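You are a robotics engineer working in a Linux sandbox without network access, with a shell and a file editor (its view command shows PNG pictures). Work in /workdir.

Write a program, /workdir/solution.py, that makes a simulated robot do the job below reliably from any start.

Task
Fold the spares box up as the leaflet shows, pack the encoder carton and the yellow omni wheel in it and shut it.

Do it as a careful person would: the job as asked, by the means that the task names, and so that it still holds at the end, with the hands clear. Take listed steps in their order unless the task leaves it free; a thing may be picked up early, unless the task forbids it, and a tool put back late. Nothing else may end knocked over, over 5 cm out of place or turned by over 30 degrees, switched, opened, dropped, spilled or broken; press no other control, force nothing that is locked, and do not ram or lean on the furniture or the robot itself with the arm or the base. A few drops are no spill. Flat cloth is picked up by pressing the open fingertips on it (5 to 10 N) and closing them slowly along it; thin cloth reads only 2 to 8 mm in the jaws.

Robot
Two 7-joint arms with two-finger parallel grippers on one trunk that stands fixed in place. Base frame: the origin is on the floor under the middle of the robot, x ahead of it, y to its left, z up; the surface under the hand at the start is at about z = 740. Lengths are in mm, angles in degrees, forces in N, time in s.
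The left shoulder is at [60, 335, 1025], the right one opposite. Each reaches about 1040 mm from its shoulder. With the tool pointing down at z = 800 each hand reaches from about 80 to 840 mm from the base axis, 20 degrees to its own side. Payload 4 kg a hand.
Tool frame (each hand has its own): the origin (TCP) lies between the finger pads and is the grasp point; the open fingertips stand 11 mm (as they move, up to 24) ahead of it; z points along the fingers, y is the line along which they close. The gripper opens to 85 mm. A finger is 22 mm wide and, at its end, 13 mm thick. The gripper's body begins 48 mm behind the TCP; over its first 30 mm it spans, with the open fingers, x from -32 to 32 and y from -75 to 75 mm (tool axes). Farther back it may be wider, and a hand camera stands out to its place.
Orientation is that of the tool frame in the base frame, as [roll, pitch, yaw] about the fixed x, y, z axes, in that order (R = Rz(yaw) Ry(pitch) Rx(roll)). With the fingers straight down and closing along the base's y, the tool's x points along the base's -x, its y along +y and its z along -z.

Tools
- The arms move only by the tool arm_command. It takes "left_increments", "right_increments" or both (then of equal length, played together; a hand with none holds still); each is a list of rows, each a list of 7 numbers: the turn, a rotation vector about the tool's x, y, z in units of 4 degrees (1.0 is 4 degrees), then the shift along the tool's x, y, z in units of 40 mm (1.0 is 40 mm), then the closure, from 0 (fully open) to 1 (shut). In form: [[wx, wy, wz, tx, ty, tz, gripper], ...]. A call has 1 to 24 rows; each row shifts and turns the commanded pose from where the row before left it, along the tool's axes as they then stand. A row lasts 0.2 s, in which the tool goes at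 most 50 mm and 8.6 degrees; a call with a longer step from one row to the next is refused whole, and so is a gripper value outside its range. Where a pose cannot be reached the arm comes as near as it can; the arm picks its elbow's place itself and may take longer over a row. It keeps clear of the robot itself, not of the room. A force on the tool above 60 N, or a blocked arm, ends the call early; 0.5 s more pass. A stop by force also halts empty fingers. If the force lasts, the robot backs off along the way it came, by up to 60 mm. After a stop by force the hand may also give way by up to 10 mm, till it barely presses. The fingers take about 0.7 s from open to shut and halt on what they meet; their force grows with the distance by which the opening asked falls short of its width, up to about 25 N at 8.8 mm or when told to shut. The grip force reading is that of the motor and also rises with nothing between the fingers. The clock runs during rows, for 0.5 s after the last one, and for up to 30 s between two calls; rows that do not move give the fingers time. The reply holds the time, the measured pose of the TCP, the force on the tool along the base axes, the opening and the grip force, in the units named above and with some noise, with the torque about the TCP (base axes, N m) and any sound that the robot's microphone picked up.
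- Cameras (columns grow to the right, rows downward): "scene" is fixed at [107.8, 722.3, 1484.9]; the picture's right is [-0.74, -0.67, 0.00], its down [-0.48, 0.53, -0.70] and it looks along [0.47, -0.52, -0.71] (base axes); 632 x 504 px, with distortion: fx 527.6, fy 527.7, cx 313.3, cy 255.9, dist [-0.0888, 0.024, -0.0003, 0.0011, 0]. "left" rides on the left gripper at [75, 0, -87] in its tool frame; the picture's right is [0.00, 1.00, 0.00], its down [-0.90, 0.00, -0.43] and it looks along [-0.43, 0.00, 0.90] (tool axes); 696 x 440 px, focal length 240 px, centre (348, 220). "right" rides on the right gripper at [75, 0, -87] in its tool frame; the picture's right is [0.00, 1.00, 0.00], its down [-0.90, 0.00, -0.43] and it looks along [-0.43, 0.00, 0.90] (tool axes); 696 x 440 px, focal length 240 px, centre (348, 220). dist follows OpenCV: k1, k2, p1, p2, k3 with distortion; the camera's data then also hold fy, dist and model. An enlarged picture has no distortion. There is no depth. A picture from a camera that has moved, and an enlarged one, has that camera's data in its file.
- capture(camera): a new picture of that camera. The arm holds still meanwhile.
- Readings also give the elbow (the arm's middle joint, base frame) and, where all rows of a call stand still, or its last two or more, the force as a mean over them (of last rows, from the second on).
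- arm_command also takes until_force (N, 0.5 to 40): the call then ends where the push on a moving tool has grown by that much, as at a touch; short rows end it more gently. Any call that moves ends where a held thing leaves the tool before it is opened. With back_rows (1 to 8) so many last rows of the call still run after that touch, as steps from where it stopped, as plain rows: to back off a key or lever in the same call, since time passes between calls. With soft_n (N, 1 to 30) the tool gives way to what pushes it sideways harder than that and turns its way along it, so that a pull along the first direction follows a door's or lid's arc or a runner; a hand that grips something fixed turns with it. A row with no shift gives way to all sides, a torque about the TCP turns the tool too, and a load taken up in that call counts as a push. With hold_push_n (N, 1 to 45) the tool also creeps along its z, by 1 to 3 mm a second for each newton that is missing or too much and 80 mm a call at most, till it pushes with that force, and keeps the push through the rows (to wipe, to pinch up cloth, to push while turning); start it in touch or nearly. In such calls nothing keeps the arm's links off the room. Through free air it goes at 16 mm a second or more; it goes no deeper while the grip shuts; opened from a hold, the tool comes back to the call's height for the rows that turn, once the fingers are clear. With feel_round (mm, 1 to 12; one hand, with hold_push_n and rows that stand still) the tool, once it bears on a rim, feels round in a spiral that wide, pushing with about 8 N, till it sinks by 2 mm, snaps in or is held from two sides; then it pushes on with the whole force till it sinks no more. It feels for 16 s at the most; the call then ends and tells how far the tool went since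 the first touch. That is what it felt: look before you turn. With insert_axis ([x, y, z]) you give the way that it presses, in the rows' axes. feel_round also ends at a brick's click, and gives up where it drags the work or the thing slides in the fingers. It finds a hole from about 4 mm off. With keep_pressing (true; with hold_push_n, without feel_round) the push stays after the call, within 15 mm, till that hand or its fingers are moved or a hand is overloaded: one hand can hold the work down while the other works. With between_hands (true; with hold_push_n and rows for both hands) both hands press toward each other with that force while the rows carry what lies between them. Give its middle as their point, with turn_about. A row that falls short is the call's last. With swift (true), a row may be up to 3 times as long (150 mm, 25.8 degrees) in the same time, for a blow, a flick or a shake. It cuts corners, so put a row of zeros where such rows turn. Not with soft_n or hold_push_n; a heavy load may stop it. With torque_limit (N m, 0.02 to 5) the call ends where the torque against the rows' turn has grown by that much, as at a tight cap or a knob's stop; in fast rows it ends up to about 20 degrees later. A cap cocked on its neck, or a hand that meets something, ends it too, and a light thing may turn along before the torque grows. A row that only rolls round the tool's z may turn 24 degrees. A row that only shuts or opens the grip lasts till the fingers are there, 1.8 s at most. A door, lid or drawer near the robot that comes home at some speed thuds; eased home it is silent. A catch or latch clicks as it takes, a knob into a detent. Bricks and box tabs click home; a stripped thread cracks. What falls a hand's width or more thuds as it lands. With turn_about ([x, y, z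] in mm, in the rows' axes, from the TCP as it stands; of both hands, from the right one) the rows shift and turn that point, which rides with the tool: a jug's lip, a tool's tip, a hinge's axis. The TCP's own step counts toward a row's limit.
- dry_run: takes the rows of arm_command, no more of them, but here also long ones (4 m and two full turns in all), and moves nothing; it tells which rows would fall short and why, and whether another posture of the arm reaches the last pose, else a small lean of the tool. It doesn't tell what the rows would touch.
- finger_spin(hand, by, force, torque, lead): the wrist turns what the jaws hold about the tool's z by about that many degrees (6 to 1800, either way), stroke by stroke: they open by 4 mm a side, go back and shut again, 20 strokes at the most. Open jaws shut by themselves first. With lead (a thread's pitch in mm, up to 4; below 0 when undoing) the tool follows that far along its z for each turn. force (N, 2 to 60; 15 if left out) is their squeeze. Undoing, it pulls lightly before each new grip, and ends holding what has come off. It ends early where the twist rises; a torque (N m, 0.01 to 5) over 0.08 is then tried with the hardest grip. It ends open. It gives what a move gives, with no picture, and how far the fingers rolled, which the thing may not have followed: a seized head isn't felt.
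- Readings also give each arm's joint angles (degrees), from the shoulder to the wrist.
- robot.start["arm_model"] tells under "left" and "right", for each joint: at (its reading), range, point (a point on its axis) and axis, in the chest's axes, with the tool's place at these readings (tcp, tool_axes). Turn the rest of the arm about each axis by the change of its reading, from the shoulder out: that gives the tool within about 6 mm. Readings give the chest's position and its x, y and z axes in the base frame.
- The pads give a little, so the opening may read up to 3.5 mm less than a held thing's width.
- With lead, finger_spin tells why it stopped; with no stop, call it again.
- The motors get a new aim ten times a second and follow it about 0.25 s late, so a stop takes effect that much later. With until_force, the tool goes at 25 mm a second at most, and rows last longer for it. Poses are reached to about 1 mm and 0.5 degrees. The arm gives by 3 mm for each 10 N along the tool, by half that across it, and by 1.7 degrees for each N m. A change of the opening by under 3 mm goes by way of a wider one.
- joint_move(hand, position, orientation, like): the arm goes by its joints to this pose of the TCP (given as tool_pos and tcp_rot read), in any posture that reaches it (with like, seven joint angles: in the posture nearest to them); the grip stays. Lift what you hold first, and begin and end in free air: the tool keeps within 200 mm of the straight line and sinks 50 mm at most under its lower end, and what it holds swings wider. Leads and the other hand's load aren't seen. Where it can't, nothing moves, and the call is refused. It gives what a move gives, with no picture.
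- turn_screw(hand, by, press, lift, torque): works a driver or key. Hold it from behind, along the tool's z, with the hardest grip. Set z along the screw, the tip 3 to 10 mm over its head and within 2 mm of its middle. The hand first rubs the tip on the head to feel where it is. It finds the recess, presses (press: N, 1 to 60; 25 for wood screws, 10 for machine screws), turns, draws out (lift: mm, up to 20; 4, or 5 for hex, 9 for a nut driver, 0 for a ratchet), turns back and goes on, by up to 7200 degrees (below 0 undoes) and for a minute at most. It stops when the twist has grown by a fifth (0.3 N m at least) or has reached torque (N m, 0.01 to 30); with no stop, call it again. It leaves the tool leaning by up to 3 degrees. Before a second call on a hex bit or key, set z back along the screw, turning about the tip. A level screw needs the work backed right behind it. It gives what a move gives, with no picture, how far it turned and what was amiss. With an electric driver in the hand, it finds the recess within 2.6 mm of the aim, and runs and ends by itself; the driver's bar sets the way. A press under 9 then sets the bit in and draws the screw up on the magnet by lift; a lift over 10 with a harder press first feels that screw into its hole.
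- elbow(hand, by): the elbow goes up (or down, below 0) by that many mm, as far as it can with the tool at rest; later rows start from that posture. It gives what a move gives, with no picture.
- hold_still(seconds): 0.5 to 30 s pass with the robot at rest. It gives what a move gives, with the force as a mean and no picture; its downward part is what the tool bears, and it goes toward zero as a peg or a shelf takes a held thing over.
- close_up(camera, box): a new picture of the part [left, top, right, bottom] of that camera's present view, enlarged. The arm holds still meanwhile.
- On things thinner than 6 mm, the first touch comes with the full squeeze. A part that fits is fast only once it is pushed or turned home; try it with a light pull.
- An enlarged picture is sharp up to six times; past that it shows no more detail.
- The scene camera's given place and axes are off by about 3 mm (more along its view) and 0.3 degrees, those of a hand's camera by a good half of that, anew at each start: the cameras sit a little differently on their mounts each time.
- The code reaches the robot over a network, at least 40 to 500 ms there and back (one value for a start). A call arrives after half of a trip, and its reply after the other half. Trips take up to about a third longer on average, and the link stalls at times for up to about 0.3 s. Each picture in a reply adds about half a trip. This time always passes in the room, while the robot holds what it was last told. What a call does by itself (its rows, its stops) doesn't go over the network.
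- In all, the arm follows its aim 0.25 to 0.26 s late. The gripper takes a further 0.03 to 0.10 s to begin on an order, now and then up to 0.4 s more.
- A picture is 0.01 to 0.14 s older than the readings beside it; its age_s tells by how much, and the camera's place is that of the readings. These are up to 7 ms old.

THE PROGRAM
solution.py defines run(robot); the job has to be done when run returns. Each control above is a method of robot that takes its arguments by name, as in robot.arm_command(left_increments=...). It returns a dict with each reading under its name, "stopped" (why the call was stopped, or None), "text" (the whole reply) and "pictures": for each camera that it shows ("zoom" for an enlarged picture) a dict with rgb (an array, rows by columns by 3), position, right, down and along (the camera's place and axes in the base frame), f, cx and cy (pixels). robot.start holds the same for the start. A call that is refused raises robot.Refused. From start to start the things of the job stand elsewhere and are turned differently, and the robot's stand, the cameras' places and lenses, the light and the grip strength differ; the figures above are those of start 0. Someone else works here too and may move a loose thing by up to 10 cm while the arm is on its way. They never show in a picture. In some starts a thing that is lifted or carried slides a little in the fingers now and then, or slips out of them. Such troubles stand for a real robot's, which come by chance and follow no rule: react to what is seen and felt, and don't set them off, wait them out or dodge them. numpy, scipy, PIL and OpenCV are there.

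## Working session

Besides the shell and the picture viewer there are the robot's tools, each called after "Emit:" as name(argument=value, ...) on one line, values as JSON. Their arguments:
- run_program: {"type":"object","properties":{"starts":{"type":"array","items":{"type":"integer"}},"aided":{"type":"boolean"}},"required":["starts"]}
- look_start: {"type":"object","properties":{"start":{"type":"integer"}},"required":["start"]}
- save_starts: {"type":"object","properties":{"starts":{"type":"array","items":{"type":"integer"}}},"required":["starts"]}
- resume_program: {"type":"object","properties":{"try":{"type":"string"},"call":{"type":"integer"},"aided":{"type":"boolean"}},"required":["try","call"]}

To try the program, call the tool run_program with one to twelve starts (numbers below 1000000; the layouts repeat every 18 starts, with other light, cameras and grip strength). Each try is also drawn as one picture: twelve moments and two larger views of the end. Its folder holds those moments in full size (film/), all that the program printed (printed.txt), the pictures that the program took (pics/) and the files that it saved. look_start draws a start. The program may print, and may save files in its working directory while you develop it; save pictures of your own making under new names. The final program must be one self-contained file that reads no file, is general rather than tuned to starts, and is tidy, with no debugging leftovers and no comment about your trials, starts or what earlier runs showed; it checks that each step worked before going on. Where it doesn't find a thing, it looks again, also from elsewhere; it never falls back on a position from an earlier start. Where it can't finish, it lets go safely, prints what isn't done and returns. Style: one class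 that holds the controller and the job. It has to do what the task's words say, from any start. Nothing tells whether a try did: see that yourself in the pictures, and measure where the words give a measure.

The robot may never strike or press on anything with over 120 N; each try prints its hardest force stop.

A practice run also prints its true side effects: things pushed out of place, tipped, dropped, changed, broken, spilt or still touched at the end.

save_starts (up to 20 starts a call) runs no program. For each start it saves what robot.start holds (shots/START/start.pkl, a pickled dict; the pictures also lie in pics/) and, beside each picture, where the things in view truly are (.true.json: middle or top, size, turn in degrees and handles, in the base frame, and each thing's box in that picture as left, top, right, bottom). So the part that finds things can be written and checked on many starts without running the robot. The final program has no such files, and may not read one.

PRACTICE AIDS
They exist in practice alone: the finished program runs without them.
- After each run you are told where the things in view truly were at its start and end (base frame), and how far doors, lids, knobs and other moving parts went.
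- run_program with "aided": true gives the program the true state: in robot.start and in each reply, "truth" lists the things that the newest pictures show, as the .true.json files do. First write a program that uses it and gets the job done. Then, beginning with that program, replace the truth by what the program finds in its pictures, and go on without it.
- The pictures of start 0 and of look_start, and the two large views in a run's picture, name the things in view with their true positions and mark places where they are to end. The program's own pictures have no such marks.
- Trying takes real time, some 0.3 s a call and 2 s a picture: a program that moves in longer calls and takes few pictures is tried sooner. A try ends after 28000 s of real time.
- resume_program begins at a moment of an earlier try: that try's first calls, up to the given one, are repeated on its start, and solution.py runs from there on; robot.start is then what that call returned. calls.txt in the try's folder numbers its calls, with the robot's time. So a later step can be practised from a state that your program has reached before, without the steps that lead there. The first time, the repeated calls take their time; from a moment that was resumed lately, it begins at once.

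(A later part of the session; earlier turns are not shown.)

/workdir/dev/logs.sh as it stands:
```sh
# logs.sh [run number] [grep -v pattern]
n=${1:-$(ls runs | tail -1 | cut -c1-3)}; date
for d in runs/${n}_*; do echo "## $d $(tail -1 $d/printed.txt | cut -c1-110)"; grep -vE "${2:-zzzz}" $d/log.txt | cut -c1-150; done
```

Emit:
run_program(starts=[0,7,15,3], aided=true)

```text
start 0: the program ran to its end; ended at 403 s after 173 calls; force stops 0; side effects: none; picture: runs/045_start0/film.png
truly, at the start (base frame, mm): spares box middle [445.0, 248.0, 741.0], turned -153.0 degrees; encoder carton middle [499.0, 479.0, 749.0], turned -24.0 degrees; spares box inside top [446.0, 246.0, 743.0], turned -153.0 degrees; yellow omni wheel middle [499.0, -100.0, 748.0], turned -42.0 degrees; spares box right lid wing middle [434.0, 64.0, 741.0], turned to 0.0 degrees (shut 90.0, open 0.0); spares box right back ear middle [388.0, 129.0, 741.0], turned to 0.0 degrees (shut 90.0, open 0.0); spares box left front ear middle [501.0, 369.0, 741.0], turned to -0.0 degrees (shut 90.0, open 0.0); spares box lid middle [516.0, 110.0, 741.0], turned to -0.0 degrees (shut 90.0, open 0.0); spares box lid flap middle [549.0, 47.0, 741.0], turned to 0.0 degrees (shut 90.0, open 0.0); spares box right side middle [352.0, 200.0, 741.0], turned to -0.0 degrees (shut 90.0, open 0.0); spares box back wall middle [482.0, 176.0, 741.0], turned to -0.0 degrees (shut 90.0, open 0.0); spares box inner wall middle [384.0, 367.0, 741.0], turned to 0.0 degrees (shut 90.0, open 0.0); spares box wall top middle [396.0, 343.0, 741.0], turned to -0.0 degrees (shut 90.0, open 0.0); spares box left side middle [539.0, 296.0, 741.0], turned to -0.0 degrees (shut 90.0, open 0.0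); orange ball middle [488.0, -210.0, 765.0], turned 71.0 degrees; spares box front wall middle [408.0, 319.0, 741.0], turned to -0.0 degrees (shut 90.0, open 0.0)
truly, at the end (base frame, mm): spares box middle [484.0, 51.0, 741.0], turned -5.0 degrees; encoder carton middle [499.0, 479.0, 749.0], turned -24.0 degrees; spares box inside top [485.0, 52.0, 743.0], turned -5.0 degrees; yellow omni wheel middle [620.0, -187.0, 748.0], turned -38.0 degrees; spares box lid flap middle [505.0, 276.0, 742.0], turned to 0.0 degrees (shut 90.0, open 0.0); orange ball middle [488.0, -210.0, 765.0], turned 71.0 degrees; spares box left lid wing middle [405.0, 217.0, 742.0], turned to 0.0 degrees (shut 90.0, open 0.0); ball dish middle [488.0, -210.0, 749.0], turned -112.0 degrees; spares box lid middle [498.0, 205.0, 742.0], turned to -0.2 degrees (shut 90.0, open 0.0); spares box right lid wing middle [592.0, 200.0, 742.0], turned to 0.1 degrees (shut 90.0, open 0.0); spares box left back ear middle [433.0, 112.0, 767.0], turned to 84.4 degrees (shut 90.0, open 0.0); spares box back wall middle [492.0, 131.0, 742.0], turned to 0.1 degrees (shut 90.0, open 0.0); spares box right back ear middle [546.0, 101.0, 767.0], turned to 84.3 degrees (shut 90.0, open 0.0)
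truly, parts that move: spares box right lid wing turns from 90 (shut) to 0 (open) degrees: 0 at the start, 0 to 0.1 on the way, 0.1 at the end; spares box right back ear turns from 90 (shut) to 0 (open) degrees: 0 at the start, -27.9 to 154.6 on the way, 84.3 at the end; spares box left front ear turns from 90 (shut) to 0 (open) degrees: -0 at the start, -45.2 to 154.3 on the way, 67.7 at the end; spares box lid turns from 90 (shut) to 0 (open) degrees: -0 at the start, -0.2 to -0 on the way, -0.2 at the end; spares box lid flap turns from 90 (shut) to 0 (open) degrees: 0 at the start, 0 to 0 on the way, 0 at the end; spares box right side turns from 90 (shut) to 0 (open) degrees: -0 at the start, -0 to 146.7 on the way, 86.2 at the end; spares box back wall turns from 90 (shut) to 0 (open) degrees: -0 at the start, -0.1 to 1.5 on the way, 0.1 at the end; spares box inner wall turns from 90 (shut) to 0 (open) degrees: 0 at the start, 0 to 25.7 on the way, 9.5 at the end
Stopped: it does not stay as it should. Not done: locking the front wall, folding the wings and the flap, raising the back wall, packing the carton, packing the wheel, shutting the box.

start 7: the program ran to its end; ended at 754 s after 327 calls; force stops 0; side effects: none; picture: runs/045_start7/film.png
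truly, at the start (base frame, mm): spares box middle [655.0, 59.0, 741.0], turned 56.0 degrees; encoder carton middle [481.0, 332.0, 749.0], turned -78.0 degrees; spares box inside top [654.0, 60.0, 743.0], turned 56.0 degrees; yellow omni wheel middle [442.0, -59.0, 748.0], turned -113.0 degrees; spares box right lid wing middle [577.0, 225.0, 741.0], turned to 0.0 degrees (shut 90.0, open 0.0); spares box right back ear middle [648.0, 190.0, 741.0], turned to 0.0 degrees (shut 90.0, open 0.0); spares box lid flap middle [468.0, 185.0, 741.0], turned to 0.0 degrees (shut 90.0, open 0.0); spares box lid middle [527.0, 145.0, 741.0], turned to -0.0 degrees (shut 90.0, open 0.0); spares box back wall middle [589.0, 104.0, 741.0], turned to -0.0 degrees (shut 90.0, open 0.0); spares box right side middle [714.0, 146.0, 741.0], turned to -0.0 degrees (shut 90.0, open 0.0); spares box left lid wing middle [472.0, 69.0, 741.0], turned to 0.0 degrees (shut 90.0, open 0.0); spares box left back ear middle [531.0, 16.0, 741.0], turned to 0.0 degrees (shut 90.0, open 0.0); spares box left side middle [597.0, -28.0, 741.0], turned to -0.0 degrees (shut 90.0, open 0.0); orange ball middle [631.0, -234.0, 765.0], turned 126.0 degrees; spares box right front ear middle [782.0, 100.0, 741.0], turned to -0.0 degrees (shut 90.0, open 0.0); spares box left front ear middle [665.0, -74.0, 741.0], turned to -0.0 degrees (shut 90.0, open 0.0)
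truly, at the end (base frame, mm): spares box middle [492.0, -23.0, 741.0], turned -2.0 degrees; encoder carton middle [546.0, -24.0, 752.0], turned -93.0 degrees; spares box inside top [492.0, -21.0, 743.0], turned -2.0 degrees; yellow omni wheel middle [472.0, -17.0, 751.0], turned -116.0 degrees; ball dish middle [631.0, -234.0, 749.0], turned -57.0 degrees; spares box wall top middle [490.0, -76.0, 789.0], turned to 81.2 degrees (shut 90.0, open 0.0)
truly, parts that move: spares box right lid wing turns from 90 (shut) to 0 (open) degrees: 0 at the start, 0 to 171.6 on the way, 92.4 at the end; spares box right back ear turns from 90 (shut) to 0 (open) degrees: 0 at the start, -27.9 to 155.4 on the way, 89.4 at the end; spares box lid flap turns from 90 (shut) to 0 (open) degrees: 0 at the start, 0 to 109.3 on the way, 87.1 at the end; spares box lid turns from 90 (shut) to 0 (open) degrees: -0 at the start, -0.3 to 92.5 on the way, 92.5 at the end; spares box back wall turns from 90 (shut) to 0 (open) degrees: -0 at the start, -0.2 to 90.5 on the way, 87.3 at the end; spares box right side turns from 90 (shut) to 0 (open) degrees: -0 at the start, -0 to 146.8 on the way, 89.4 at the end; spares box left lid wing turns from 90 (shut) to 0 (open) degrees: 0 at the start, 0 to 170.5 on the way, 91.8 at the end; spares box left back ear turns from 90 (shut) to 0 (open) degrees: 0 at the start, -58 to 157.6 on the way, 89.4 at the end
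Stopped: the box is not to be seen. Not done: shutting the box.

start 15: the program ran to its end; ended at 671 s after 323 calls; force stops 0; side effects: none; picture: runs/045_start15/film.png
truly, at the start (base frame, mm): spares box middle [464.0, -99.0, 741.0], turned 180.0 degrees; encoder carton middle [416.0, 211.0, 749.0], turned 123.0 degrees; spares box inside top [464.0, -101.0, 743.0], turned 180.0 degrees; yellow omni wheel middle [292.0, -497.0, 748.0], turned 161.0 degrees; spares box left front ear middle [569.0, -17.0, 741.0], turned to -0.0 degrees (shut 90.0, open 0.0); spares box inner wall middle [464.0, 34.0, 741.0], turned to 0.0 degrees (shut 90.0, open 0.0); spares box wall top middle [464.0, 8.0, 741.0], turned to -0.0 degrees (shut 90.0, open 0.0); spares box front wall middle [464.0, -19.0, 741.0], turned to -0.0 degrees (shut 90.0, open 0.0); spares box left side middle [569.0, -99.0, 741.0], turned to -0.0 degrees (shut 90.0, open 0.0); leaflet middle [787.0, -97.0, 873.0], turned -88.0 degrees; spares box right front ear middle [359.0, -17.0, 741.0], turned to -0.0 degrees (shut 90.0, open 0.0); spares box left back ear middle [569.0, -179.0, 741.0], turned to 0.0 degrees (shut 90.0, open 0.0); spares box right side middle [359.0, -99.0, 741.0], turned to -0.0 degrees (shut 90.0, open 0.0); spares box back wall middle [464.0, -179.0, 741.0], turned to -0.0 degrees (shut 90.0, open 0.0); orange ball middle [456.0, -405.0, 765.0], turned 106.0 degrees; spares box right back ear middle [359.0, -179.0, 741.0], turned to 0.0 degrees (shut 90.0, open 0.0)
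truly, at the end (base frame, mm): yellow omni wheel middle [461.0, -43.0, 751.0], turned 159.0 degrees; orange ball middle [456.0, -405.0, 765.0], turned 106.0 degrees; ball dish middle [456.0, -405.0, 749.0], turned -77.0 degrees; spares box back wall middle [477.0, -103.0, 765.0], turned to 87.3 degrees (shut 90.0, open 0.0)
truly, parts that move: spares box left front ear turns from 90 (shut) to 0 (open) degrees: -0 at the start, -28 to 156.8 on the way, 89.6 at the end; spares box inner wall turns from 90 (shut) to 0 (open) degrees: 0 at the start, 0 to 108.3 on the way, 97.3 at the end; spares box wall top turns from 90 (shut) to 0 (open) degrees: -0 at the start, -0 to 97.9 on the way, 81.7 at the end; spares box front wall turns from 90 (shut) to 0 (open) degrees: -0 at the start, -0.2 to 90.7 on the way, 89.4 at the end; spares box left side turns from 90 (shut) to 0 (open) degrees: -0 at the start, -0 to 146.8 on the way, 89.1 at the end; spares box right front ear turns from 90 (shut) to 0 (open) degrees: -0 at the start, -54.9 to 158.4 on the way, 89.6 at the end; spares box left back ear turns from 90 (shut) to 0 (open) degrees: 0 at the start, -27.9 to 156.6 on the way, 89.4 at the end; spares box right side turns from 90 (shut) to 0 (open) degrees: -0 at the start, -0 to 153.6 on the way, 89.9 at the end
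Stopped: the box is not to be seen. Not done: shutting the box.

start 3: the program ran to its end; ended at 337 s after 183 calls; force stops 0; side effects: none; picture: runs/045_start3/film.png
truly, at the start (base frame, mm): spares box middle [471.0, 153.0, 741.0], turned -179.0 degrees; encoder carton middle [464.0, 374.0, 749.0], turned -167.0 degrees; spares box inside top [471.0, 151.0, 743.0], turned -179.0 degrees; yellow omni wheel middle [336.0, -240.0, 748.0], turned 156.0 degrees; spares box inner wall middle [468.0, 287.0, 741.0], turned to 0.0 degrees (shut 90.0, open 0.0); spares box right lid wing middle [381.0, -7.0, 741.0], turned to 0.0 degrees (shut 90.0, open 0.0); spares box wall top middle [468.0, 260.0, 741.0], turned to -0.0 degrees (shut 90.0, open 0.0); leaflet middle [714.0, 240.0, 873.0], turned -85.0 degrees; spares box left front ear middle [574.0, 238.0, 741.0], turned to -0.0 degrees (shut 90.0, open 0.0); spares box front wall middle [469.0, 233.0, 741.0], turned to -0.0 degrees (shut 90.0, open 0.0); spares box right back ear middle [368.0, 71.0, 741.0], turned to 0.0 degrees (shut 90.0, open 0.0); spares box lid middle [475.0, -2.0, 741.0], turned to -0.0 degrees (shut 90.0, open 0.0); spares box lid flap middle [477.0, -73.0, 741.0], turned to 0.0 degrees (shut 90.0, open 0.0); spares box back wall middle [473.0, 73.0, 741.0], turned to -0.0 degrees (shut 90.0, open 0.0); spares box right side middle [366.0, 150.0, 741.0], turned to -0.0 degrees (shut 90.0, open 0.0); spares box right front ear middle [364.0, 233.0, 741.0], turned to -0.0 degrees (shut 90.0, open 0.0)
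truly, at the end (base frame, mm): spares box middle [448.0, 81.0, 741.0], turned 179.0 degrees; encoder carton middle [464.0, 374.0, 749.0], turned -167.0 degrees; spares box inside top [448.0, 79.0, 743.0], turned 179.0 degrees; yellow omni wheel middle [336.0, -240.0, 748.0], turned 156.0 degrees; spares box wall top middle [448.0, 135.0, 789.0], turned to 82.3 degrees (shut 90.0, open 0.0); spares box front wall middle [448.0, 138.0, 765.0], turned to 89.4 degrees (shut 90.0, open 0.0); leaflet middle [718.0, 240.0, 873.0], turned -85.0 degrees; spares box inner wall middle [448.0, 131.0, 766.0], turned to 96.7 degrees (shut 90.0, open 0.0); spares box lid flap middle [445.0, -145.0, 741.0], turned to 0.0 degrees (shut 90.0, open 0.0); orange ball middle [635.0, -145.0, 765.0], turned 105.0 degrees; spares box right side middle [366.0, 82.0, 765.0], turned to 90.3 degrees (shut 90.0, open 0.0)
truly, parts that move: spares box inner wall turns from 90 (shut) to 0 (open) degrees: 0 at the start, 0 to 109.1 on the way, 96.7 at the end; spares box right lid wing turns from 90 (shut) to 0 (open) degrees: 0 at the start, 0 to 0 on the way, 0 at the end; spares box wall top turns from 90 (shut) to 0 (open) degrees: -0 at the start, -0 to 98.5 on the way, 82.3 at the end; spares box left front ear turns from 90 (shut) to 0 (open) degrees: -0 at the start, -28.1 to 155 on the way, 89.6 at the end; spares box front wall turns from 90 (shut) to 0 (open) degrees: -0 at the start, -0.1 to 90.6 on the way, 89.4 at the end; spares box right back ear turns from 90 (shut) to 0 (open) degrees: 0 at the start, -56.6 to 158.3 on the way, 87.5 at the end; spares box lid turns from 90 (shut) to 0 (open) degrees: -0 at the start, -0.2 to -0 on the way, -0 at the end; spares box lid flap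 turns from 90 (shut) to 0 (open) degrees: 0 at the start, 0 to 0 on the way, 0 at the end
Stopped: it does not stay as it should. Not done: locking the front wall, folding the wings and the flap, raising the back wall, packing the carton, packing the wheel, shutting the box.
```

```bash
cd /workdir && sh dev/logs.sh 045 'plan|flat|cal |^    \['
```

```text
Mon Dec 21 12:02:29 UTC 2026
## runs/045_start0 Stopped: it does not stay as it should. Not done: locking the front wall, folding the wings and the flap, rais
== step 0 lay_out from call 0
13 omni wheel [ 500.4 -100.3   46.9   45.4] ([499.0, -100.0, 748.0], -42.0) [111.8 334.9]
24 omni wheel [ 621.7 -186.5  179.8   40.8] ([620.0, -187.0, 748.0], -38.0) [ 43.3 467.1]
24 omni wheel [ 621.7 -186.5  179.8   40.8] ([620.0, -187.0, 748.0], -38.0) [ 43.3 467.1]
== step 1 fold_sides from call 77
84 175s look 0.02 [485.6  51.7 445.9] err [ 0.6 -0.3 -0.1]
91 193s look 0.03 [485.7  52.3 445.6] err [ 0.7  0.3 -0.4] S-=89/88 E--=-21/-21 E-+=-25/-21
100 210s look 0.02 [482.7  51.7 444.6] err [-0.3 -0.3 -0.4] E--=-34/-21
107 229s look 0.03 [483.   51.8 445. ] err [ 0.   0.8 -0. ] S+=87/86 E+-=-13/-12 E++=-14/-12
== step 2 fold_ears from call 107
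117 252s look 0.02 [483.1  53.2 445. ] err [0.1 1.2 0. ] E+-=84/85
122 264s look 0.03 [483.7  52.8 445. ] err [ 0.7  0.8 -0. ] E--=65/66
131 288s look 0.02 [483.   52.1 445. ] err [ 0.   0.1 -0. ] E++=86/84
136 301s look 0.02 [484.   52.  445.2] err [ 1.  -0.   0.2] E-+=86/85
== step 3 fold_front from call 136
144 322s look 0.03 [483.7  51.  444.9] err [-0.3 -0.  -0.1]
148 333s look 0.03 [484.4  53.1 445. ] err [ 0.4  1.1 -0. ]
154 350s look 0.03 [485.4  54.4 444.6] err [ 0.4  3.4 -0.4] E--=60/68 E-+=94/84 E++=96/84 front=2/0 top=21 inner=21/9
RETRY crease_front () 1
160 368s look 0.03 [485.6  53.5 444.7] err [ 0.6  2.5 -0.3] E-+=95/84 E++=100/84 front=1/1 top=22 inner=23
RETRY crease_front () 2
166 387s look 0.03 [485.8  52.9 444.6] err [ 0.8  2.9 -0.4] E--=60/68 E-+=95/84 E++=106/84 front=2/1 top=21 inner=26/10
cpu 39.17850316
## runs/045_start15 Stopped: the box is not to be seen. Not done: shutting the box.
== step 0 lay_out from call 0
== step 1 fold_sides from call 26
33 72s look 0.02 [477.8 -43.3 266.2] err [ 1.8 -0.3  0.2]
40 90s look 0.03 [477.6 -44.5 266.2] err [ 0.6 -1.5  0.2] S-=90/89 E--=-26/-27 E-+=-42/-27
49 107s look 0.02 [474.2 -43.  267.4] err [1.2 0.  0.4] E--=-46/-27 E-+=-42/-27
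56 126s look 0.03 [474.2 -43.7 267.1] err [ 1.2 -1.7  0.1] E-+=-42/-27 S+=87/86 E+-=-14/-12 E++=-14/-12
== step 2 fold_ears from call 56
66 148s look 0.02 [474.6 -44.9 267.1] err [ 0.6 -1.9  0.1] E+-=86/88
71 161s look 0.03 [475.2 -44.7 267.1] err [ 1.2 -1.7  0.1] E--=67/68
80 184s look 0.02 [474.4 -43.9 267.2] err [ 0.4 -0.9  0.2] E++=88/86
85 197s look 0.01 [475.3 -43.9 266.9] err [ 1.3 -0.9 -0.1] E-+=88/86
== step 3 fold_front from call 85
94 218s look 0.03 [475.  -42.9 267.2] err [ 1.  -0.9  0.2]
98 229s look 0.02 [474.3 -45.2 267.1] err [ 0.3 -2.2  0.1]
104 245s look 0.02 [474.9 -44.6 267.5] err [ 0.9 -1.6  0.5] E++=94/86 front=38/41 top=29 inner=20/13
   106 lock_front F [-1.  0.  0.] w 44.5 tip [  1.5 -84.3  70.6] box [-1.  -1.5] front=56 top=36 inner=14 E+-=88 E--=86 S+=86 S-=84
   108 lock_front F [ 0. -2.  1.] w 44.5 tip [  1.4 -27.1  70.9] box [-1.1 -2.5] front=90 top=42 inner=16 E+-=91 E--=93 S+=86 S-=84
   110 lock_front F [-1. -2.  3.] w 44.5 tip [ -0.6 -17.   55.3] box [-1.1 -2.5] front=91 top=60 inner=24 E+-=93 E--=96 S+=86 S-=85
   112 lock_front F [-1. -3.  4.] w 44.5 tip [  0.6 -14.9  41.5] box [-1.1 -2.5] front=91 top=75 inner=28 E+-=94 E--=96 S+=88 S-=87
   114 lock_front F [-0. -5.  8.] w 36.9 tip [  1.5 -23.1  24.4] box [-1.1 -2.5] front=91 top=97 inner=32 E+-=92 E--=92 S+=90 S-=90
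   117 lock_front F [-0.  1.  1.] w 31.5 tip [  2.9 -28.2  16.6] box [-0.1 -2.6] front=90 top=97 inner=44 E+-=91 E--=90 S+=90 S-=90
   121 lock_front F [-0. -1.  5.] w 9.1 tip [  0.6 -47.8   7.3] box [-1.9  1.5] front=90 top=72 inner=108 E+-=90 E--=90 S+=89 S-=90
   123 lock_front F [ 1.  1. -0.] w 30.5 tip [  0.1 -37.   70.6] box [-1.9  0.5] front=90 top=79 inner=100 E+-=90 E--=90 S+=89 S-=90
125 273s look 0.03 [473.8 -47.6 267.4] err [ 0.8 -2.6  0.4] E--=101/90 E-+=94/86 E+-=110/90 E++=96/86 front=30/90 top=90/79 inner=51/100
RETRY lock_front () 1
   127 lock_front F [ 0.  0. -1.] w 44.9 tip [  0.3 -83.6  70.5] box [-0.9 -2.5] front=90 top=80 inner=100 E+-=90 E--=90 S+=89 S-=90
   129 lock_front F [ 0. -0. -0.] w 44.9 tip [ -0.5 -27.1  71.3] box [-0.8 -1.5] front=90 top=80 inner=99 E+-=90 E--=90 S+=89 S-=90
   131 lock_front F [-0. -0. -0.] w 44.9 tip [  0.2 -16.7  55.3] box [-1.8 -0.5] front=90 top=80 inner=99 E+-=90 E--=90 S+=89 S-=90
   133 lock_front F [0. 0. 0.] w 44.9 tip [  0.1 -13.5  40. ] box [-1.8  0.5] front=90 top=80 inner=99 E+-=90 E--=90 S+=89 S-=90
   !! 134 287.4 ['heard: click, click']
   135 lock_front F [ 0. -0.  0.] w 35.4 tip [ -0.4 -22.4  21.3] box [-1.7  2.5] front=90 top=81 inner=98 E+-=90 E--=90 S+=89 S-=90
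   137 lock_front F [-0.  0.  0.] w 29.0 tip [ -0.7 -29.5   6.5] box [-1.7  2.5] front=90 top=81 inner=98 E+-=90 E--=90 S+=89 S-=90
   139 lock_front F [ 0. -0.  0.] w 9.3 tip [  0.1 -48.4   5.4] box [-1.8  0.5] front=90 top=82 inner=99 E+-=90 E--=90 S+=89 S-=90
   141 lock_front F [ 0.  0. -1.] w 30.5 tip [  0.4 -37.5  71.1] box [-1.8  0.5] front=89 top=82 inner=98 E+-=90 E--=90 S+=89 S-=90
143 297s look 0.02 [473.3 -49.6 267.6] err [ 1.3 -1.6 -0.4] E--=100/90 E+-=110/90 E++=96/88 front=92/89 top=107/82 inner=74/98
   145 lock_front F [-0.  0. -0.] w 0.0 tip [ -0.2 -51.6  56. ] box [-1.4 -2.5] front=89 top=82 inner=98 E+-=90 E--=90 S+=89 S-=90
147 302s look 0.03 [473.7 -48.3 267.4] err [ 1.7 -1.3 -0.6] E++=96/88
== step 4 fold_lid from call 147
157 323s look 0.01 [470.9 -51.1 267. ] err [-0.1 -2.1  0. ] E++=96/86
163 336s look 0.02 [472.9 -50.6 266.7] err [ 0.9 -0.6 -0.3] W+=94/93
173 353s look 0.01 [478.3 -52.5 268. ] err [ 1.3 -1.5 -0. ]
179 366s look 0.02 [478.7 -52.2 267.9] err [ 1.7 -1.2 -0.1] W-=93/93
189 386s look 0.02 [476.9 -50.7 267.5] err [ 1.9 -1.7 -0.5] E++=93/86
195 396s look 0.03 [477.8 -50.2 267.4] err [ 1.8 -0.2 -0.6] flap=47/47
== step 5 fold_back from call 195
209 430s look 0.02 [477.  -49.3 268. ] err [ 2.  -0.3 -0. ] back=35/36 lid=2/1
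== step 6 pack_carton from call 209
213 encoder carton [417.5 210.9 123.1  40.5] ([416.0, 211.0, 749.0], 123.0) [ -68.7 -257.9]
   !! 218 448.1 ['stopped in row 12 (left hand): the held thing left the tool; the commanded pose is now the measured one']
223 454s look 0.03 [476.8 -49.4 268. ] err [ 1.8 -0.4 -0. ] flap=39/46
223 encoder carton None ([434.0, 157.0, 749.0], 116.0) False
225 encoder carton None ([434.0, 157.0, 749.0], 116.0) False
RETRY pack ('encoder carton', 24) 1
235 encoder carton [435.3 156.8 115.8  40. ] ([434.0, 157.0, 749.0], 116.0) [ -48.8 -204.7]
246 491s look 0.03 [482.5 -50.  267.8] err [ 1.5 -1.  -0.2] flap=39/46
246 encoder carton [504.  -52.8  88.   39.4] ([502.0, -53.0, 752.0], 88.0) [21.6  1.9]
252 502s look 0.03 [480.7 -49.2 267.7] err [ 1.7 -0.2 -0.3] E++=93/86
252 encoder carton [535.3 -53.9  87.8  39.1] ([534.0, -54.0, 752.0], 88.0) [54.7  2.5]
== step 7 pack_wheel from call 252
256 omni wheel [ 292.8 -500.1   44.    46.2] ([292.0, -497.0, 748.0], 161.0) [-169.9  458. ]
268 534s look 0.03 [480.5 -49.7 267.7] err [ 1.5 -0.7 -0.3] E++=93/86
268 omni wheel [462.9 -50.4   4.3  48.9] ([462.0, -49.0, 751.0], 158.0) [-17.5   1.4]
== step 8 shut_box from call 268
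TROUBLE 280 shut the lid meets something
RETRY shut () 1
TROUBLE 295 shut the lid meets something
RETRY shut () 2
317 649s look 0.51 [479.7 -45.9 267.8] err [ 0.7  0.1 -0.2] flap=25/87 back=90/87 lid=85/92
TROUBLE 317 shut the box is not to be seen
cpu 65.213442345
## runs/045_start3 Stopped: it does not stay as it should. Not done: locking the front wall, folding the wings and the flap, rais
== step 0 lay_out from call 0
== step 1 fold_sides from call 27
34 72s look 0.02 [445.5  89.9 267.8] err [-0.5 -0.1 -0.2]
41 89s look 0.03 [445.7  89.6 267.7] err [-0.3 -1.4 -0.3] S-=90/90 E--=-28/-28 E-+=-52/-28
50 105s look 0.02 [443.2  90.4 268.5] err [ 0.2 -0.6  0.5] S-=82/89 E--=-49/-28 E-+=-52/-28
57 123s look 0.03 [443.2  90.  268. ] err [-0.8 -1.  -0. ] E-+=-52/-28 S+=86/86 E+-=-13/-12 E++=-15/-12
== step 2 fold_ears from call 57
67 144s look 0.02 [443.9  88.9 268.2] err [-0.1 -2.1  0.2] E-+=-42/-28 E+-=67/69
72 156s look 0.03 [444.5  89.6 268. ] err [-0.5 -1.4  0. ] E--=87/87
80 175s look 0.02 [444.4  89.9 268.1] err [-0.6 -0.1  0.1] E++=72/69
85 189s look 0.02 [445.1  89.7 267.8] err [ 0.1 -0.3 -0.2] E-+=90/87
== step 3 fold_front from call 85
92 208s look 0.03 [444.1  90.9 268.5] err [-0.9 -1.1 -0.5] E++=69/61
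96 220s look 0.03 [444.7  89.1 268.8] err [-0.3 -0.9 -0.2] E++=69/61
103 236s look 0.02 [444.8  86.6 269.3] err [-0.2 -1.4  0.3] E+-=72/84 front=40/41 top=24/36 inner=24/9
   105 lock_front F [ 0. -1. -1.] w 43.6 tip [  1.1 -82.3  69.4] box [ 1.2 -1.4] front=55 top=41 inner=10 E+-=84 E--=87 S+=80 S-=89
   107 lock_front F [ 0. -2.  1.] w 44.2 tip [  0.6 -25.3  71.5] box [ 1.2 -0.4] front=90 top=45 inner=11 E+-=97 E--=90 S+=80 S-=89
   109 lock_front F [-0. -3.  1.] w 44.2 tip [  0.5 -14.8  55.9] box [1.2 0.6] front=91 top=65 inner=18 E+-=98 E--=93 S+=85 S-=89
   111 lock_front F [-0. -3.  2.] w 44.5 tip [  0.6 -12.6  41.3] box [1.2 0.6] front=91 top=83 inner=19 E+-=95 E--=93 S+=88 S-=89
   113 lock_front F [-0. -2.  8.] w 36.5 tip [  1.5 -19.7  27. ] box [1.2 1.6] front=91 top=98 inner=29 E+-=93 E--=93 S+=90 S-=90
   116 lock_front F [-0.  2.  3.] w 29.6 tip [  1.  -28.5   6.8] box [1.2 0.6] front=90 top=98 inner=54 E+-=90 E--=90 S+=91 S-=90
   118 lock_front F [-1. -1.  7.] w 8.9 tip [  0.8 -48.8   6.3] box [1.2 0.6] front=90 top=71 inner=109 E+-=90 E--=90 S+=90 S-=90
   120 lock_front F [-0. -0. -0.] w 30.0 tip [  1.3 -37.8  69.8] box [ 1.2 -0.4] front=90 top=77 inner=102 E+-=90 E--=90 S+=90 S-=90
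122 258s look 0.03 [442.7  84.8 270.2] err [-3.3 -2.2  1.2] E-+=99/88 E+-=72/90 front=40/90 top=72/78 inner=48/101
RETRY lock_front () 1
   124 lock_front F [0. 0. 0.] w 44.0 tip [  0.6 -84.1  68.9] box [ 3.3 -3.2] front=90 top=78 inner=101 E+-=90 E--=90 S+=90 S-=90
   126 lock_front F [-0.  0. -0.] w 44.0 tip [ -0.  -29.   67.6] box [ 3.3 -2.2] front=90 top=78 inner=100 E+-=90 E--=90 S+=90 S-=90
   128 lock_front F [-0. -0. -0.] w 44.0 tip [  0.3 -17.3  52. ] box [ 4.3 -0.2] front=90 top=79 inner=100 E+-=90 E--=90 S+=90 S-=90
   130 lock_front F [-0. -0.  1.] w 44.0 tip [  0.7 -14.3  36.9] box [4.3 0.8] front=90 top=79 inner=100 E+-=90 E--=90 S+=90 S-=90
   132 lock_front F [ 0. -0.  0.] w 35.7 tip [  0.1 -22.2  18.6] box [4.3 1.8] front=90 top=80 inner=99 E+-=90 E--=90 S+=90 S-=90
   134 lock_front F [-0.  0. -0.] w 28.8 tip [  0.4 -29.6   4.2] box [4.3 1.8] front=90 top=80 inner=99 E+-=90 E--=90 S+=90 S-=90
   !! 135 276.9 ['heard: click, click']
   136 lock_front F [0. 0. 0.] w 9.1 tip [  0.6 -47.9   3. ] box [4.3 0.8] front=90 top=81 inner=100 E+-=90 E--=90 S+=89 S-=90
   138 lock_front F [-0. -0.  0.] w 30.0 tip [  0.8 -37.6  67.9] box [4.3 0.8] front=90 top=81 inner=98 E+-=90 E--=90 S+=89 S-=90
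140 280s look 0.02 [446.2  83.1 269.9] err [-0.8 -0.9 -0.1] E+-=72/90 front=41/90 top=74/81 inner=45/98
RETRY lock_front () 2
   142 lock_front F [1. 0. 0.] w 44.4 tip [  1.3 -84.   70.9] box [ 0.8 -1.9] front=90 top=81 inner=98 E+-=90 E--=90 S+=89 S-=90
   144 lock_front F [ 0. -0. -0.] w 44.4 tip [  0.6 -26.9  69.6] box [ 0.8 -0.9] front=90 top=81 inner=98 E+-=90 E--=90 S+=89 S-=90
   146 lock_front F [ 0. -0.  0.] w 44.4 tip [  0.8 -16.6  53.2] box [ 0.8 -0.9] front=90 top=81 inner=98 E+-=90 E--=90 S+=89 S-=90
   148 lock_front F [ 0. -1.  0.] w 44.4 tip [  0.8 -14.   38.8] box [0.8 0.1] front=90 top=81 inner=98 E+-=90 E--=90 S+=89 S-=90
   150 lock_front F [ 0. -0. -0.] w 36.0 tip [  1.4 -23.5  20.3] box [0.8 2.1] front=89 top=81 inner=98 E+-=90 E--=90 S+=89 S-=90
   152 lock_front F [ 0. -0. -0.] w 28.8 tip [  0.8 -30.6   4.7] box [0.8 2.1] front=89 top=81 inner=98 E+-=90 E--=90 S+=89 S-=90
   154 lock_front F [-0.  0. -0.] w 9.3 tip [  0.7 -48.8   3.2] box [0.8 0.1] front=90 top=82 inner=99 E+-=90 E--=90 S+=89 S-=90
   156 lock_front F [0. 1. 1.] w 29.8 tip [  2.3 -37.7  71.1] box [0.8 0.1] front=89 top=82 inner=97 E+-=90 E--=90 S+=89 S-=90
158 302s look 0.03 [447.4  82.  269.5] err [ 0.4 -1.  -0.5] E+-=72/90 front=41/89 top=75/82 inner=42/97
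RETRY lock_front () 3
   160 lock_front F [ 0. -1. -0.] w 44.2 tip [ -0.4 -84.1  69.3] box [-0.4 -3. ] front=89 top=82 inner=97 E+-=90 E--=90 S+=89 S-=90
   162 lock_front F [-0. -1. -0.] w 44.3 tip [  0.6 -26.9  67.6] box [-0.4 -1. ] front=90 top=82 inner=97 E+-=90 E--=90 S+=89 S-=90
   164 lock_front F [ 0. -1.  0.] w 44.3 tip [  0.7 -15.8  52.3] box [-0.4 -0. ] front=89 top=82 inner=97 E+-=90 E--=90 S+=89 S-=90
   166 lock_front F [-0. -0.  0.] w 43.9 tip [ -0.2 -13.7  37.6] box [-0.4  1. ] front=89 top=82 inner=97 E+-=90 E--=90 S+=89 S-=90
   168 lock_front F [ 0. -0. -0.] w 36.2 tip [  0.6 -21.3  19. ] box [-0.4  1. ] front=89 top=82 inner=97 E+-=90 E--=90 S+=89 S-=90
   170 lock_front F [ 0. -0. -0.] w 29.5 tip [ -0.  -27.8   4.1] box [-0.3  2. ] front=89 top=82 inner=97 E+-=90 E--=90 S+=89 S-=90
   172 lock_front F [-0. -0.  0.] w 9.1 tip [  0.  -47.6   2.6] box [-0.4  1. ] front=90 top=82 inner=98 E+-=90 E--=90 S+=89 S-=90
   174 lock_front F [ 0.  0. -1.] w 30.0 tip [ -0.6 -35.8  69.1] box [0.6 1. ] front=89 top=82 inner=97 E+-=90 E--=90 S+=89 S-=90
176 323s look 0.02 [448.   79.9 269. ] err [-0.  -1.1 -0. ] E+-=72/90 E++=74/67 front=42/89 top=76/82 inner=38/97
cpu 39.847261485
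## runs/045_start7 Stopped: the box is not to be seen. Not done: shutting the box.
== step 0 lay_out from call 0
13 omni wheel [442.2 -60.4 152.2  45.9] ([442.0, -59.0, 748.0], -113.0) [-218.1  112.9]
   !! 19 54.5 ["stopped in row 1 (right hand): the force on the tool changed by as much as was asked; the commanded pose now lies on the row's line, a
24 omni wheel [ 524.4 -308.8   83.6   41.4] ([525.0, -308.0, 748.0], -113.0) [-378.9  -93.5]
24 omni wheel [ 524.4 -308.8   83.6   41.4] ([525.0, -308.0, 748.0], -113.0) [-378.9  -93.5]
== step 1 fold_sides from call 49
56 128s look 0.02 [481.9 -12.6  89.3] err [-0.1 -0.6  0.3]
63 147s look 0.04 [481.3 -11.4  89.2] err [-0.7  0.6  0.2] S-=90/90 E--=-30/-30 E-+=-50/-30
72 165s look 0.02 [477.9 -12.5  88. ] err [-0.1  0.5  0. ] E--=-46/-30 E-+=-50/-30
79 185s look 0.04 [478.2 -12.3  88.4] err [0.2 0.7 0.4] E-+=-50/-30 S+=87/86 E+-=-14/-12 E++=-15/-12
== step 2 fold_ears from call 79
89 209s look 0.02 [481.7 -11.2  88.2] err [-0.3  1.8  0.2] E-+=-39/-30 E+-=82/82
94 223s look 0.03 [482.6 -11.4  88.4] err [0.6 1.6 0.4] E--=86/88
103 246s look 0.01 [481.9 -12.7  88.2] err [-0.1  0.3  0.2] E++=86/85
108 260s look 0.02 [482.9 -12.9  88.4] err [0.9 0.1 0.4] E-+=87/86
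== step 3 fold_front from call 108
117 283s look 0.03 [482.2 -12.8  88.2] err [0.2 0.2 0.2]
121 295s look 0.03 [482.5  -9.7  88.1] err [-0.5  1.3  0.1]
127 311s look 0.04 [482.6 -10.7  87.8] err [-0.4  1.3 -0.2] E++=98/86 front=38/41 top=31 inner=20/13
   129 lock_front F [-0. -1.  0.] w 44.6 tip [  0.8 -83.4  69.3] box [ 0.5 -1.3] front=54 top=39 inner=14 E+-=83 E--=88 S+=84 S-=90
   131 lock_front F [-0. -2. -0.] w 44.7 tip [ -0.1 -25.9  70.1] box [ 0.5 -1.3] front=90 top=43 inner=16 E+-=94 E--=90 S+=83 S-=90
   133 lock_front F [ 0. -3.  2.] w 44.7 tip [  0.4 -15.8  54.6] box [ 0.5 -1.3] front=91 top=62 inner=22 E+-=97 E--=92 S+=85 S-=90
   135 lock_front F [-0. -5.  3.] w 45.4 tip [  0.4 -13.   40.6] box [ 0.5 -1.3] front=91 top=77 inner=26 E+-=95 E--=95 S+=88 S-=90
   137 lock_front F [-0. -5.  8.] w 37.2 tip [  2.1 -21.5  24.5] box [ 0.5 -1.3] front=91 top=98 inner=30 E+-=93 E--=93 S+=90 S-=90
   139 lock_front F [ 0. -6.  9.] w 30.7 tip [  2.7 -28.7   9.7] box [ 1.5 -1.3] front=90 top=98 inner=52 E+-=91 E--=92 S+=90 S-=90
   142 lock_front F [1. 3. 3.] w 23.2 tip [  1.6 -38.7   8.7] box [ 0.5 -3.3] front=89 top=93 inner=67 E+-=90 E--=90 S+=90 S-=90
   144 lock_front F [-2. -1.  0.] w 30.8 tip [  0.3 -38.4  69.5] box [ -0.2 -10.3] front=75 top=65 inner=42 E+-=88 E--=89 S+=88 S-=90
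146 340s look 0.04 [482.4 -20.4  87.9] err [ 0.4  1.6 -0.1] E-+=95/86 E++=98/85 front=55 top=46/56 inner=39/36
RETRY lock_front () 1
   148 lock_front F [0. 1. 0.] w 44.4 tip [ -0.2 -84.   70.1] box [-0.3 -1.6] front=52 top=56 inner=36 E+-=85 E--=88 S+=86 S-=90
   150 lock_front F [ 1. -2.  1.] w 44.8 tip [ -0.8 -26.8  70. ] box [-0.4 -0.6] front=89 top=55 inner=36 E+-=92 E--=90 S+=85 S-=90
   152 lock_front F [-0. -2.  1.] w 44.8 tip [ -1.6 -15.9  54.4] box [ 0.6 -0.5] front=88 top=56 inner=36 E+-=90 E--=90 S+=86 S-=90
   154 lock_front F [ 0. -2.  1.] w 44.8 tip [ -0.6 -13.5  39.4] box [0.6 0.5] front=89 top=68 inner=43 E+-=92 E--=90 S+=86 S-=90
   156 lock_front F [ 0. -1.  2.] w 36.1 tip [ -0.8 -21.9  21.3] box [0.6 0.5] front=88 top=82 inner=54 E+-=90 E--=90 S+=88 S-=90
   158 lock_front F [0. 0. 2.] w 29.2 tip [ -0.7 -28.8   6.3] box [0.6 0.5] front=88 top=95 inner=59 E+-=90 E--=90 S+=90 S-=90
   160 lock_front F [-1. -0.  4.] w 9.1 tip [ -1.3 -49.2   5.3] box [ 0.6 -0.5] front=90 top=72 inner=108 E+-=90 E--=90 S+=90 S-=90
   162 lock_front F [ 0. -0.  1.] w 30.3 tip [ -1.1 -37.7  70.1] box [ 0.6 -0.5] front=90 top=78 inner=100 E+-=90 E--=90 S+=90 S-=90
164 367s look 0.03 [482.4 -19.3  87.7] err [-0.6  1.7 -0.3] E-+=94/86 E++=99/85 front=88/90 top=109/79 inner=73/100
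   166 lock_front F [-0.  0.  0.] w 0.0 tip [  0.1 -50.6  55.7] box [ 0.7 -1.7] front=90 top=80 inner=99 E+-=90 E--=90 S+=90 S-=90
   !! 167 373.7 ['heard: click, click']
   168 lock_front F [-1.  0.  2.] w 0.0 tip [ -0.  -51.2  50. ] box [ 0.7 -1.7] front=90 top=81 inner=98 E+-=90 E--=90 S+=90 S-=90
170 376s look 0.04 [482.6 -19.7  87.8] err [-0.4  1.3 -0.2] E++=99/85
== step 4 fold_lid from call 170
179 396s look 0.01 [480.7 -17.5  88.8] err [-1.3  0.5 -0.2] E++=101/85
185 410s look 0.01 [481.1 -18.4  88.6] err [-0.9 -0.4 -0.4] W+=94/93
195 430s look 0.00 [488.  -16.6  88. ] err [ 1.   0.4 -0. ] E-+=100/86 E++=75/85
201 443s look 0.01 [487.2 -17.   88. ] err [ 0.2 -0.  -0. ] E++=74/85 W-=93/92
210 463s look 0.02 [487.  -18.4  88.2] err [ 0.  -0.4  0.2]
216 474s look 0.02 [486.8 -18.7  88.1] err [-0.2 -0.7  0.1] flap=50/49
== step 5 fold_back from call 216
229 507s look 0.02 [486.8 -19.1  87.8] err [-0.2 -1.1 -0.2] back=35/36 lid=3/1
== step 6 pack_carton from call 229
233 encoder carton [480.7 331.8 101.6  39.9] ([481.0, 332.0, 749.0], -78.0) [-19.6 350.4]
   !! 240 533.3 ["stopped in row 1 (left hand): the force on the tool changed by as much as was asked; the commanded pose now lies on the row's line, 
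245 540s look 0.04 [493.7 -18.4  87.5] err [0.7 0.6 0.5] E-+=94/86 E++=93/85
245 encoder carton [514.2 -17.6  87.7  39.1] ([514.0, -18.0, 752.0], -92.0) [20.4  1.7]
251 552s look 0.04 [491.4 -17.5  87.5] err [0.4 0.5 0.5] E-+=97/86 E++=98/85
251 encoder carton [545.2 -19.6  87.3  38.7] ([545.0, -19.0, 752.0], -93.0) [53.8  0.3]
== step 7 pack_wheel from call 251
255 omni wheel [ 524.8 -310.3  140.4   46.1] ([525.0, -308.0, 748.0], -113.0) [  46.3 -291. ]
   !! 261 576.0 ["stopped in row 1 (right hand): the force on the tool changed by as much as was asked; the commanded pose now lies on the row's line,
266 582s look 0.03 [490.8 -18.9  87.4] err [-0.2 -0.9  0.4] E-+=96/86 E++=97/85
266 omni wheel [471.1 -12.5 177.2  48.4] ([472.0, -11.0, 751.0], -116.0) [-20.    5.5]
== step 8 shut_box from call 266
283 628s look 0.51 [491.  -20.3  87.1] err [ 0.  -0.3  0.1] flap=27/88 back=91/87 lid=84/92
TROUBLE 283 shut the box is not to be seen
RETRY shut () 1
302 682s look 0.47 [491.7 -21.7  87.8] err [-0.3 -1.7  0.8] flap=20/87 back=95/87 lid=80/92
TROUBLE 302 shut the box is not to be seen
RETRY shut () 2
321 734s look 0.51 [491.8 -22.6  88.1] err [-0.2  0.4  0.1] flap=26/87 back=91/87 lid=83/92
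TROUBLE 321 shut the box is not to be seen
cpu 80.077134092
```

```bash
cd /workdir && python3 -c "
from PIL import Image
fs=['runs/045_start7/fit283.png','runs/045_start15/fit317.png']
im=Image.new('RGB',(1392,440))
for i,f in enumerate(fs): im.paste(Image.open(f),((i%2)*696,(i//2)*440))
im.save('tmp/m.png')"; grep -E "together|shut" runs/045_start15/forces.txt | cut -c1-90; echo; grep -E "together|shut" runs/045_start7/forces.txt | head -14| cut -c1-90; grep crease_front runs/045_start0/forces.txt | head -4
```

```text
271 545.3 shut {'l': [-0.1, -0.7, 0.2], 'r': [0.1, 0.7, 0.3]} [0.0, 0.3]
272 548.6 shut {'l': [0.2, -0.8, 0.4], 'r': [0.0, 0.4, 0.9]} [0.0, 0.3]
273 553.8 shut {'l': [0.1, -1.1, -0.3], 'r': [-0.1, 0.6, 1.2]} [0.0, 80.3]
274 556.8 shut {'l': [-0.2, 0.3, -0.1], 'r': [-0.1, 0.2, 1.1]} [0.0, 80.3]
275 558.5 shut {'l': [0.6, -0.9, 1.0], 'r': [0.4, 0.2, 0.1]} [0.0, 80.3]
276 561.0 shut {'l': [0.1, -3.0, 1.0], 'r': [-0.4, 3.3, 0.3]} [0.0, 80.0]
277 562.6 shut {'l': [-0.2, -2.6, -0.5], 'r': [0.4, 3.3, 2.8]} [0.0, 77.1]
278 563.6 together {'l': [1.2, -3.3, 0.0], 'r': [-0.6, 3.5, 3.2]} [0.0, 78.1]
279 565.1 shut {'l': [-0.3, -0.3, 0.3], 'r': [-0.7, 1.3, 9.3]} [0.0, 79.0]
280 568.1 shut {'l': [0.0, 0.1, 0.0], 'r': [-2.8, 2.4, 18.7]} [0.0, 80.5]
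288 583.3 shut {'l': [0.0, 0.3, 0.2], 'r': [-0.0, -0.5, 0.2]} [0.0, 0.1]
289 585.8 shut {'l': [-0.4, 0.1, 0.1], 'r': [0.3, -0.4, 0.2]} [0.0, 0.1]
290 591.0 shut {'l': [0.1, -1.4, 0.0], 'r': [-0.0, 1.3, 0.0]} [0.0, 80.7]
291 594.0 shut {'l': [-0.1, 0.3, -0.1], 'r': [-0.0, -0.1, -0.3]} [0.0, 80.3]
292 595.7 shut {'l': [-0.3, 0.4, -0.0], 'r': [-0.1, 0.2, 0.2]} [0.0, 80.3]
293 597.7 shut {'l': [-0.4, -6.1, 5.9], 'r': [-0.0, 3.9, 0.3]} [0.0, 81.1]
294 599.4 shut {'l': [-2.4, -2.7, 19.5], 'r': [1.0, 6.0, -1.6]} [0.0, 79.7]
295 600.9 shut {'l': [0.3, -0.3, -0.2], 'r': [-2.0, 1.3, 10.8]} [0.0, 79.0]
303 616.2 shut {'l': [-0.3, -0.4, -0.0], 'r': [0.1, -0.3, 0.0]} [0.0, 0.0]
304 618.7 shut {'l': [-0.2, -0.4, 0.2], 'r': [0.6, -0.2, -0.1]} [0.0, 0.0]
305 624.0 shut {'l': [-0.0, -2.0, 0.2], 'r': [-0.4, 1.9, -0.3]} [0.0, 80.4]
306 626.9 shut {'l': [-0.1, -0.1, 0.2], 'r': [0.1, 0.2, -0.1]} [0.0, 80.3]
307 628.6 shut {'l': [0.3, 0.1, 0.2], 'r': [0.0, -0.2, 0.0]} [0.0, 80.3]
308 630.6 shut {'l': [-0.0, -6.7, 2.2], 'r': [0.3, 5.5, 0.1]} [0.0, 81.5]
309 632.3 shut {'l': [-0.1, -4.3, 1.1], 'r': [0.3, 4.4, -1.2]} [0.0, 78.9]
310 634.6 shut {'l': [-0.0, -0.2, -0.0], 'r': [0.3, 0.6, 1.2]} [0.0, 77.9]
311 637.5 shut {'l': [-0.0, -0.0, 0.1], 'r': [-0.2, -0.2, 1.4]} [0.0, 76.6]
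312 640.7 shut {'r': [0.1, -0.3, -0.2]} [82.8]
313 642.2 shut {'l': [0.2, 0.6, -1.1]} [0.0]
316 649.3 is_shut {'l': [-0.4, -0.6, 0.1]} [84.7]

269 592.9 shut {'l': [0.4, 0.7, 0.2], 'r': [-0.5, -0.8, 0.0]} [0.0, 0.1]
270 595.7 shut {'l': [0.2, 0.9, 1.0], 'r': [-0.0, -0.7, 0.3]} [0.0, 0.1]
271 601.0 shut {'l': [0.7, 1.1, 0.8], 'r': [-0.1, -1.0, 0.2]} [80.4, 0.1]
272 604.1 shut {'l': [-0.4, 0.0, 1.2], 'r': [0.4, 0.5, 0.0]} [80.6, 0.1]
273 606.0 shut {'l': [0.1, 0.2, -0.1], 'r': [-0.4, -0.6, 1.0]} [80.3, 0.1]
274 608.6 shut {'l': [-0.2, 3.5, -0.9], 'r': [0.2, -3.2, 1.4]} [80.3, 0.1]
275 611.0 shut {'l': [-0.7, 3.1, 2.2], 'r': [0.2, -3.2, 0.2]} [77.9, 0.1]
276 612.7 shut {'l': [0.4, 0.8, 1.4], 'r': [0.1, -0.4, -0.1]} [76.7, 0.1]
277 615.9 shut {'l': [-0.2, 0.2, 1.0], 'r': [-0.2, 0.1, -0.0]} [76.7, 0.1]
278 619.1 shut {'l': [-0.2, -0.7, 0.3]} [82.6]
279 620.8 shut {'r': [1.1, -0.1, 0.0]} [0.1]
282 627.9 is_shut {'r': [0.2, -0.4, -0.2]} [85.2]
288 648.9 shut {'l': [0.3, -0.3, 0.2], 'r': [-0.4, 0.3, 0.0]} [0.0, 0.2]
289 651.6 shut {'l': [-0.0, -0.1, 0.1], 'r': [0.1, 0.3, 0.2]} [0.0, 0.2]
150 341.4 crease_front {'r': [0.1, -3.1, 1.5]} [30.5]
151 345.4 crease_front {'r': [0.2, -0.3, -0.2]} [0.0]
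152 347.6 crease_front {'r': [0.2, -0.1, -0.2]} [0.0]
155 354.8 crease_front {'r': [0.5, 0.5, -0.2]} [45.4]
```

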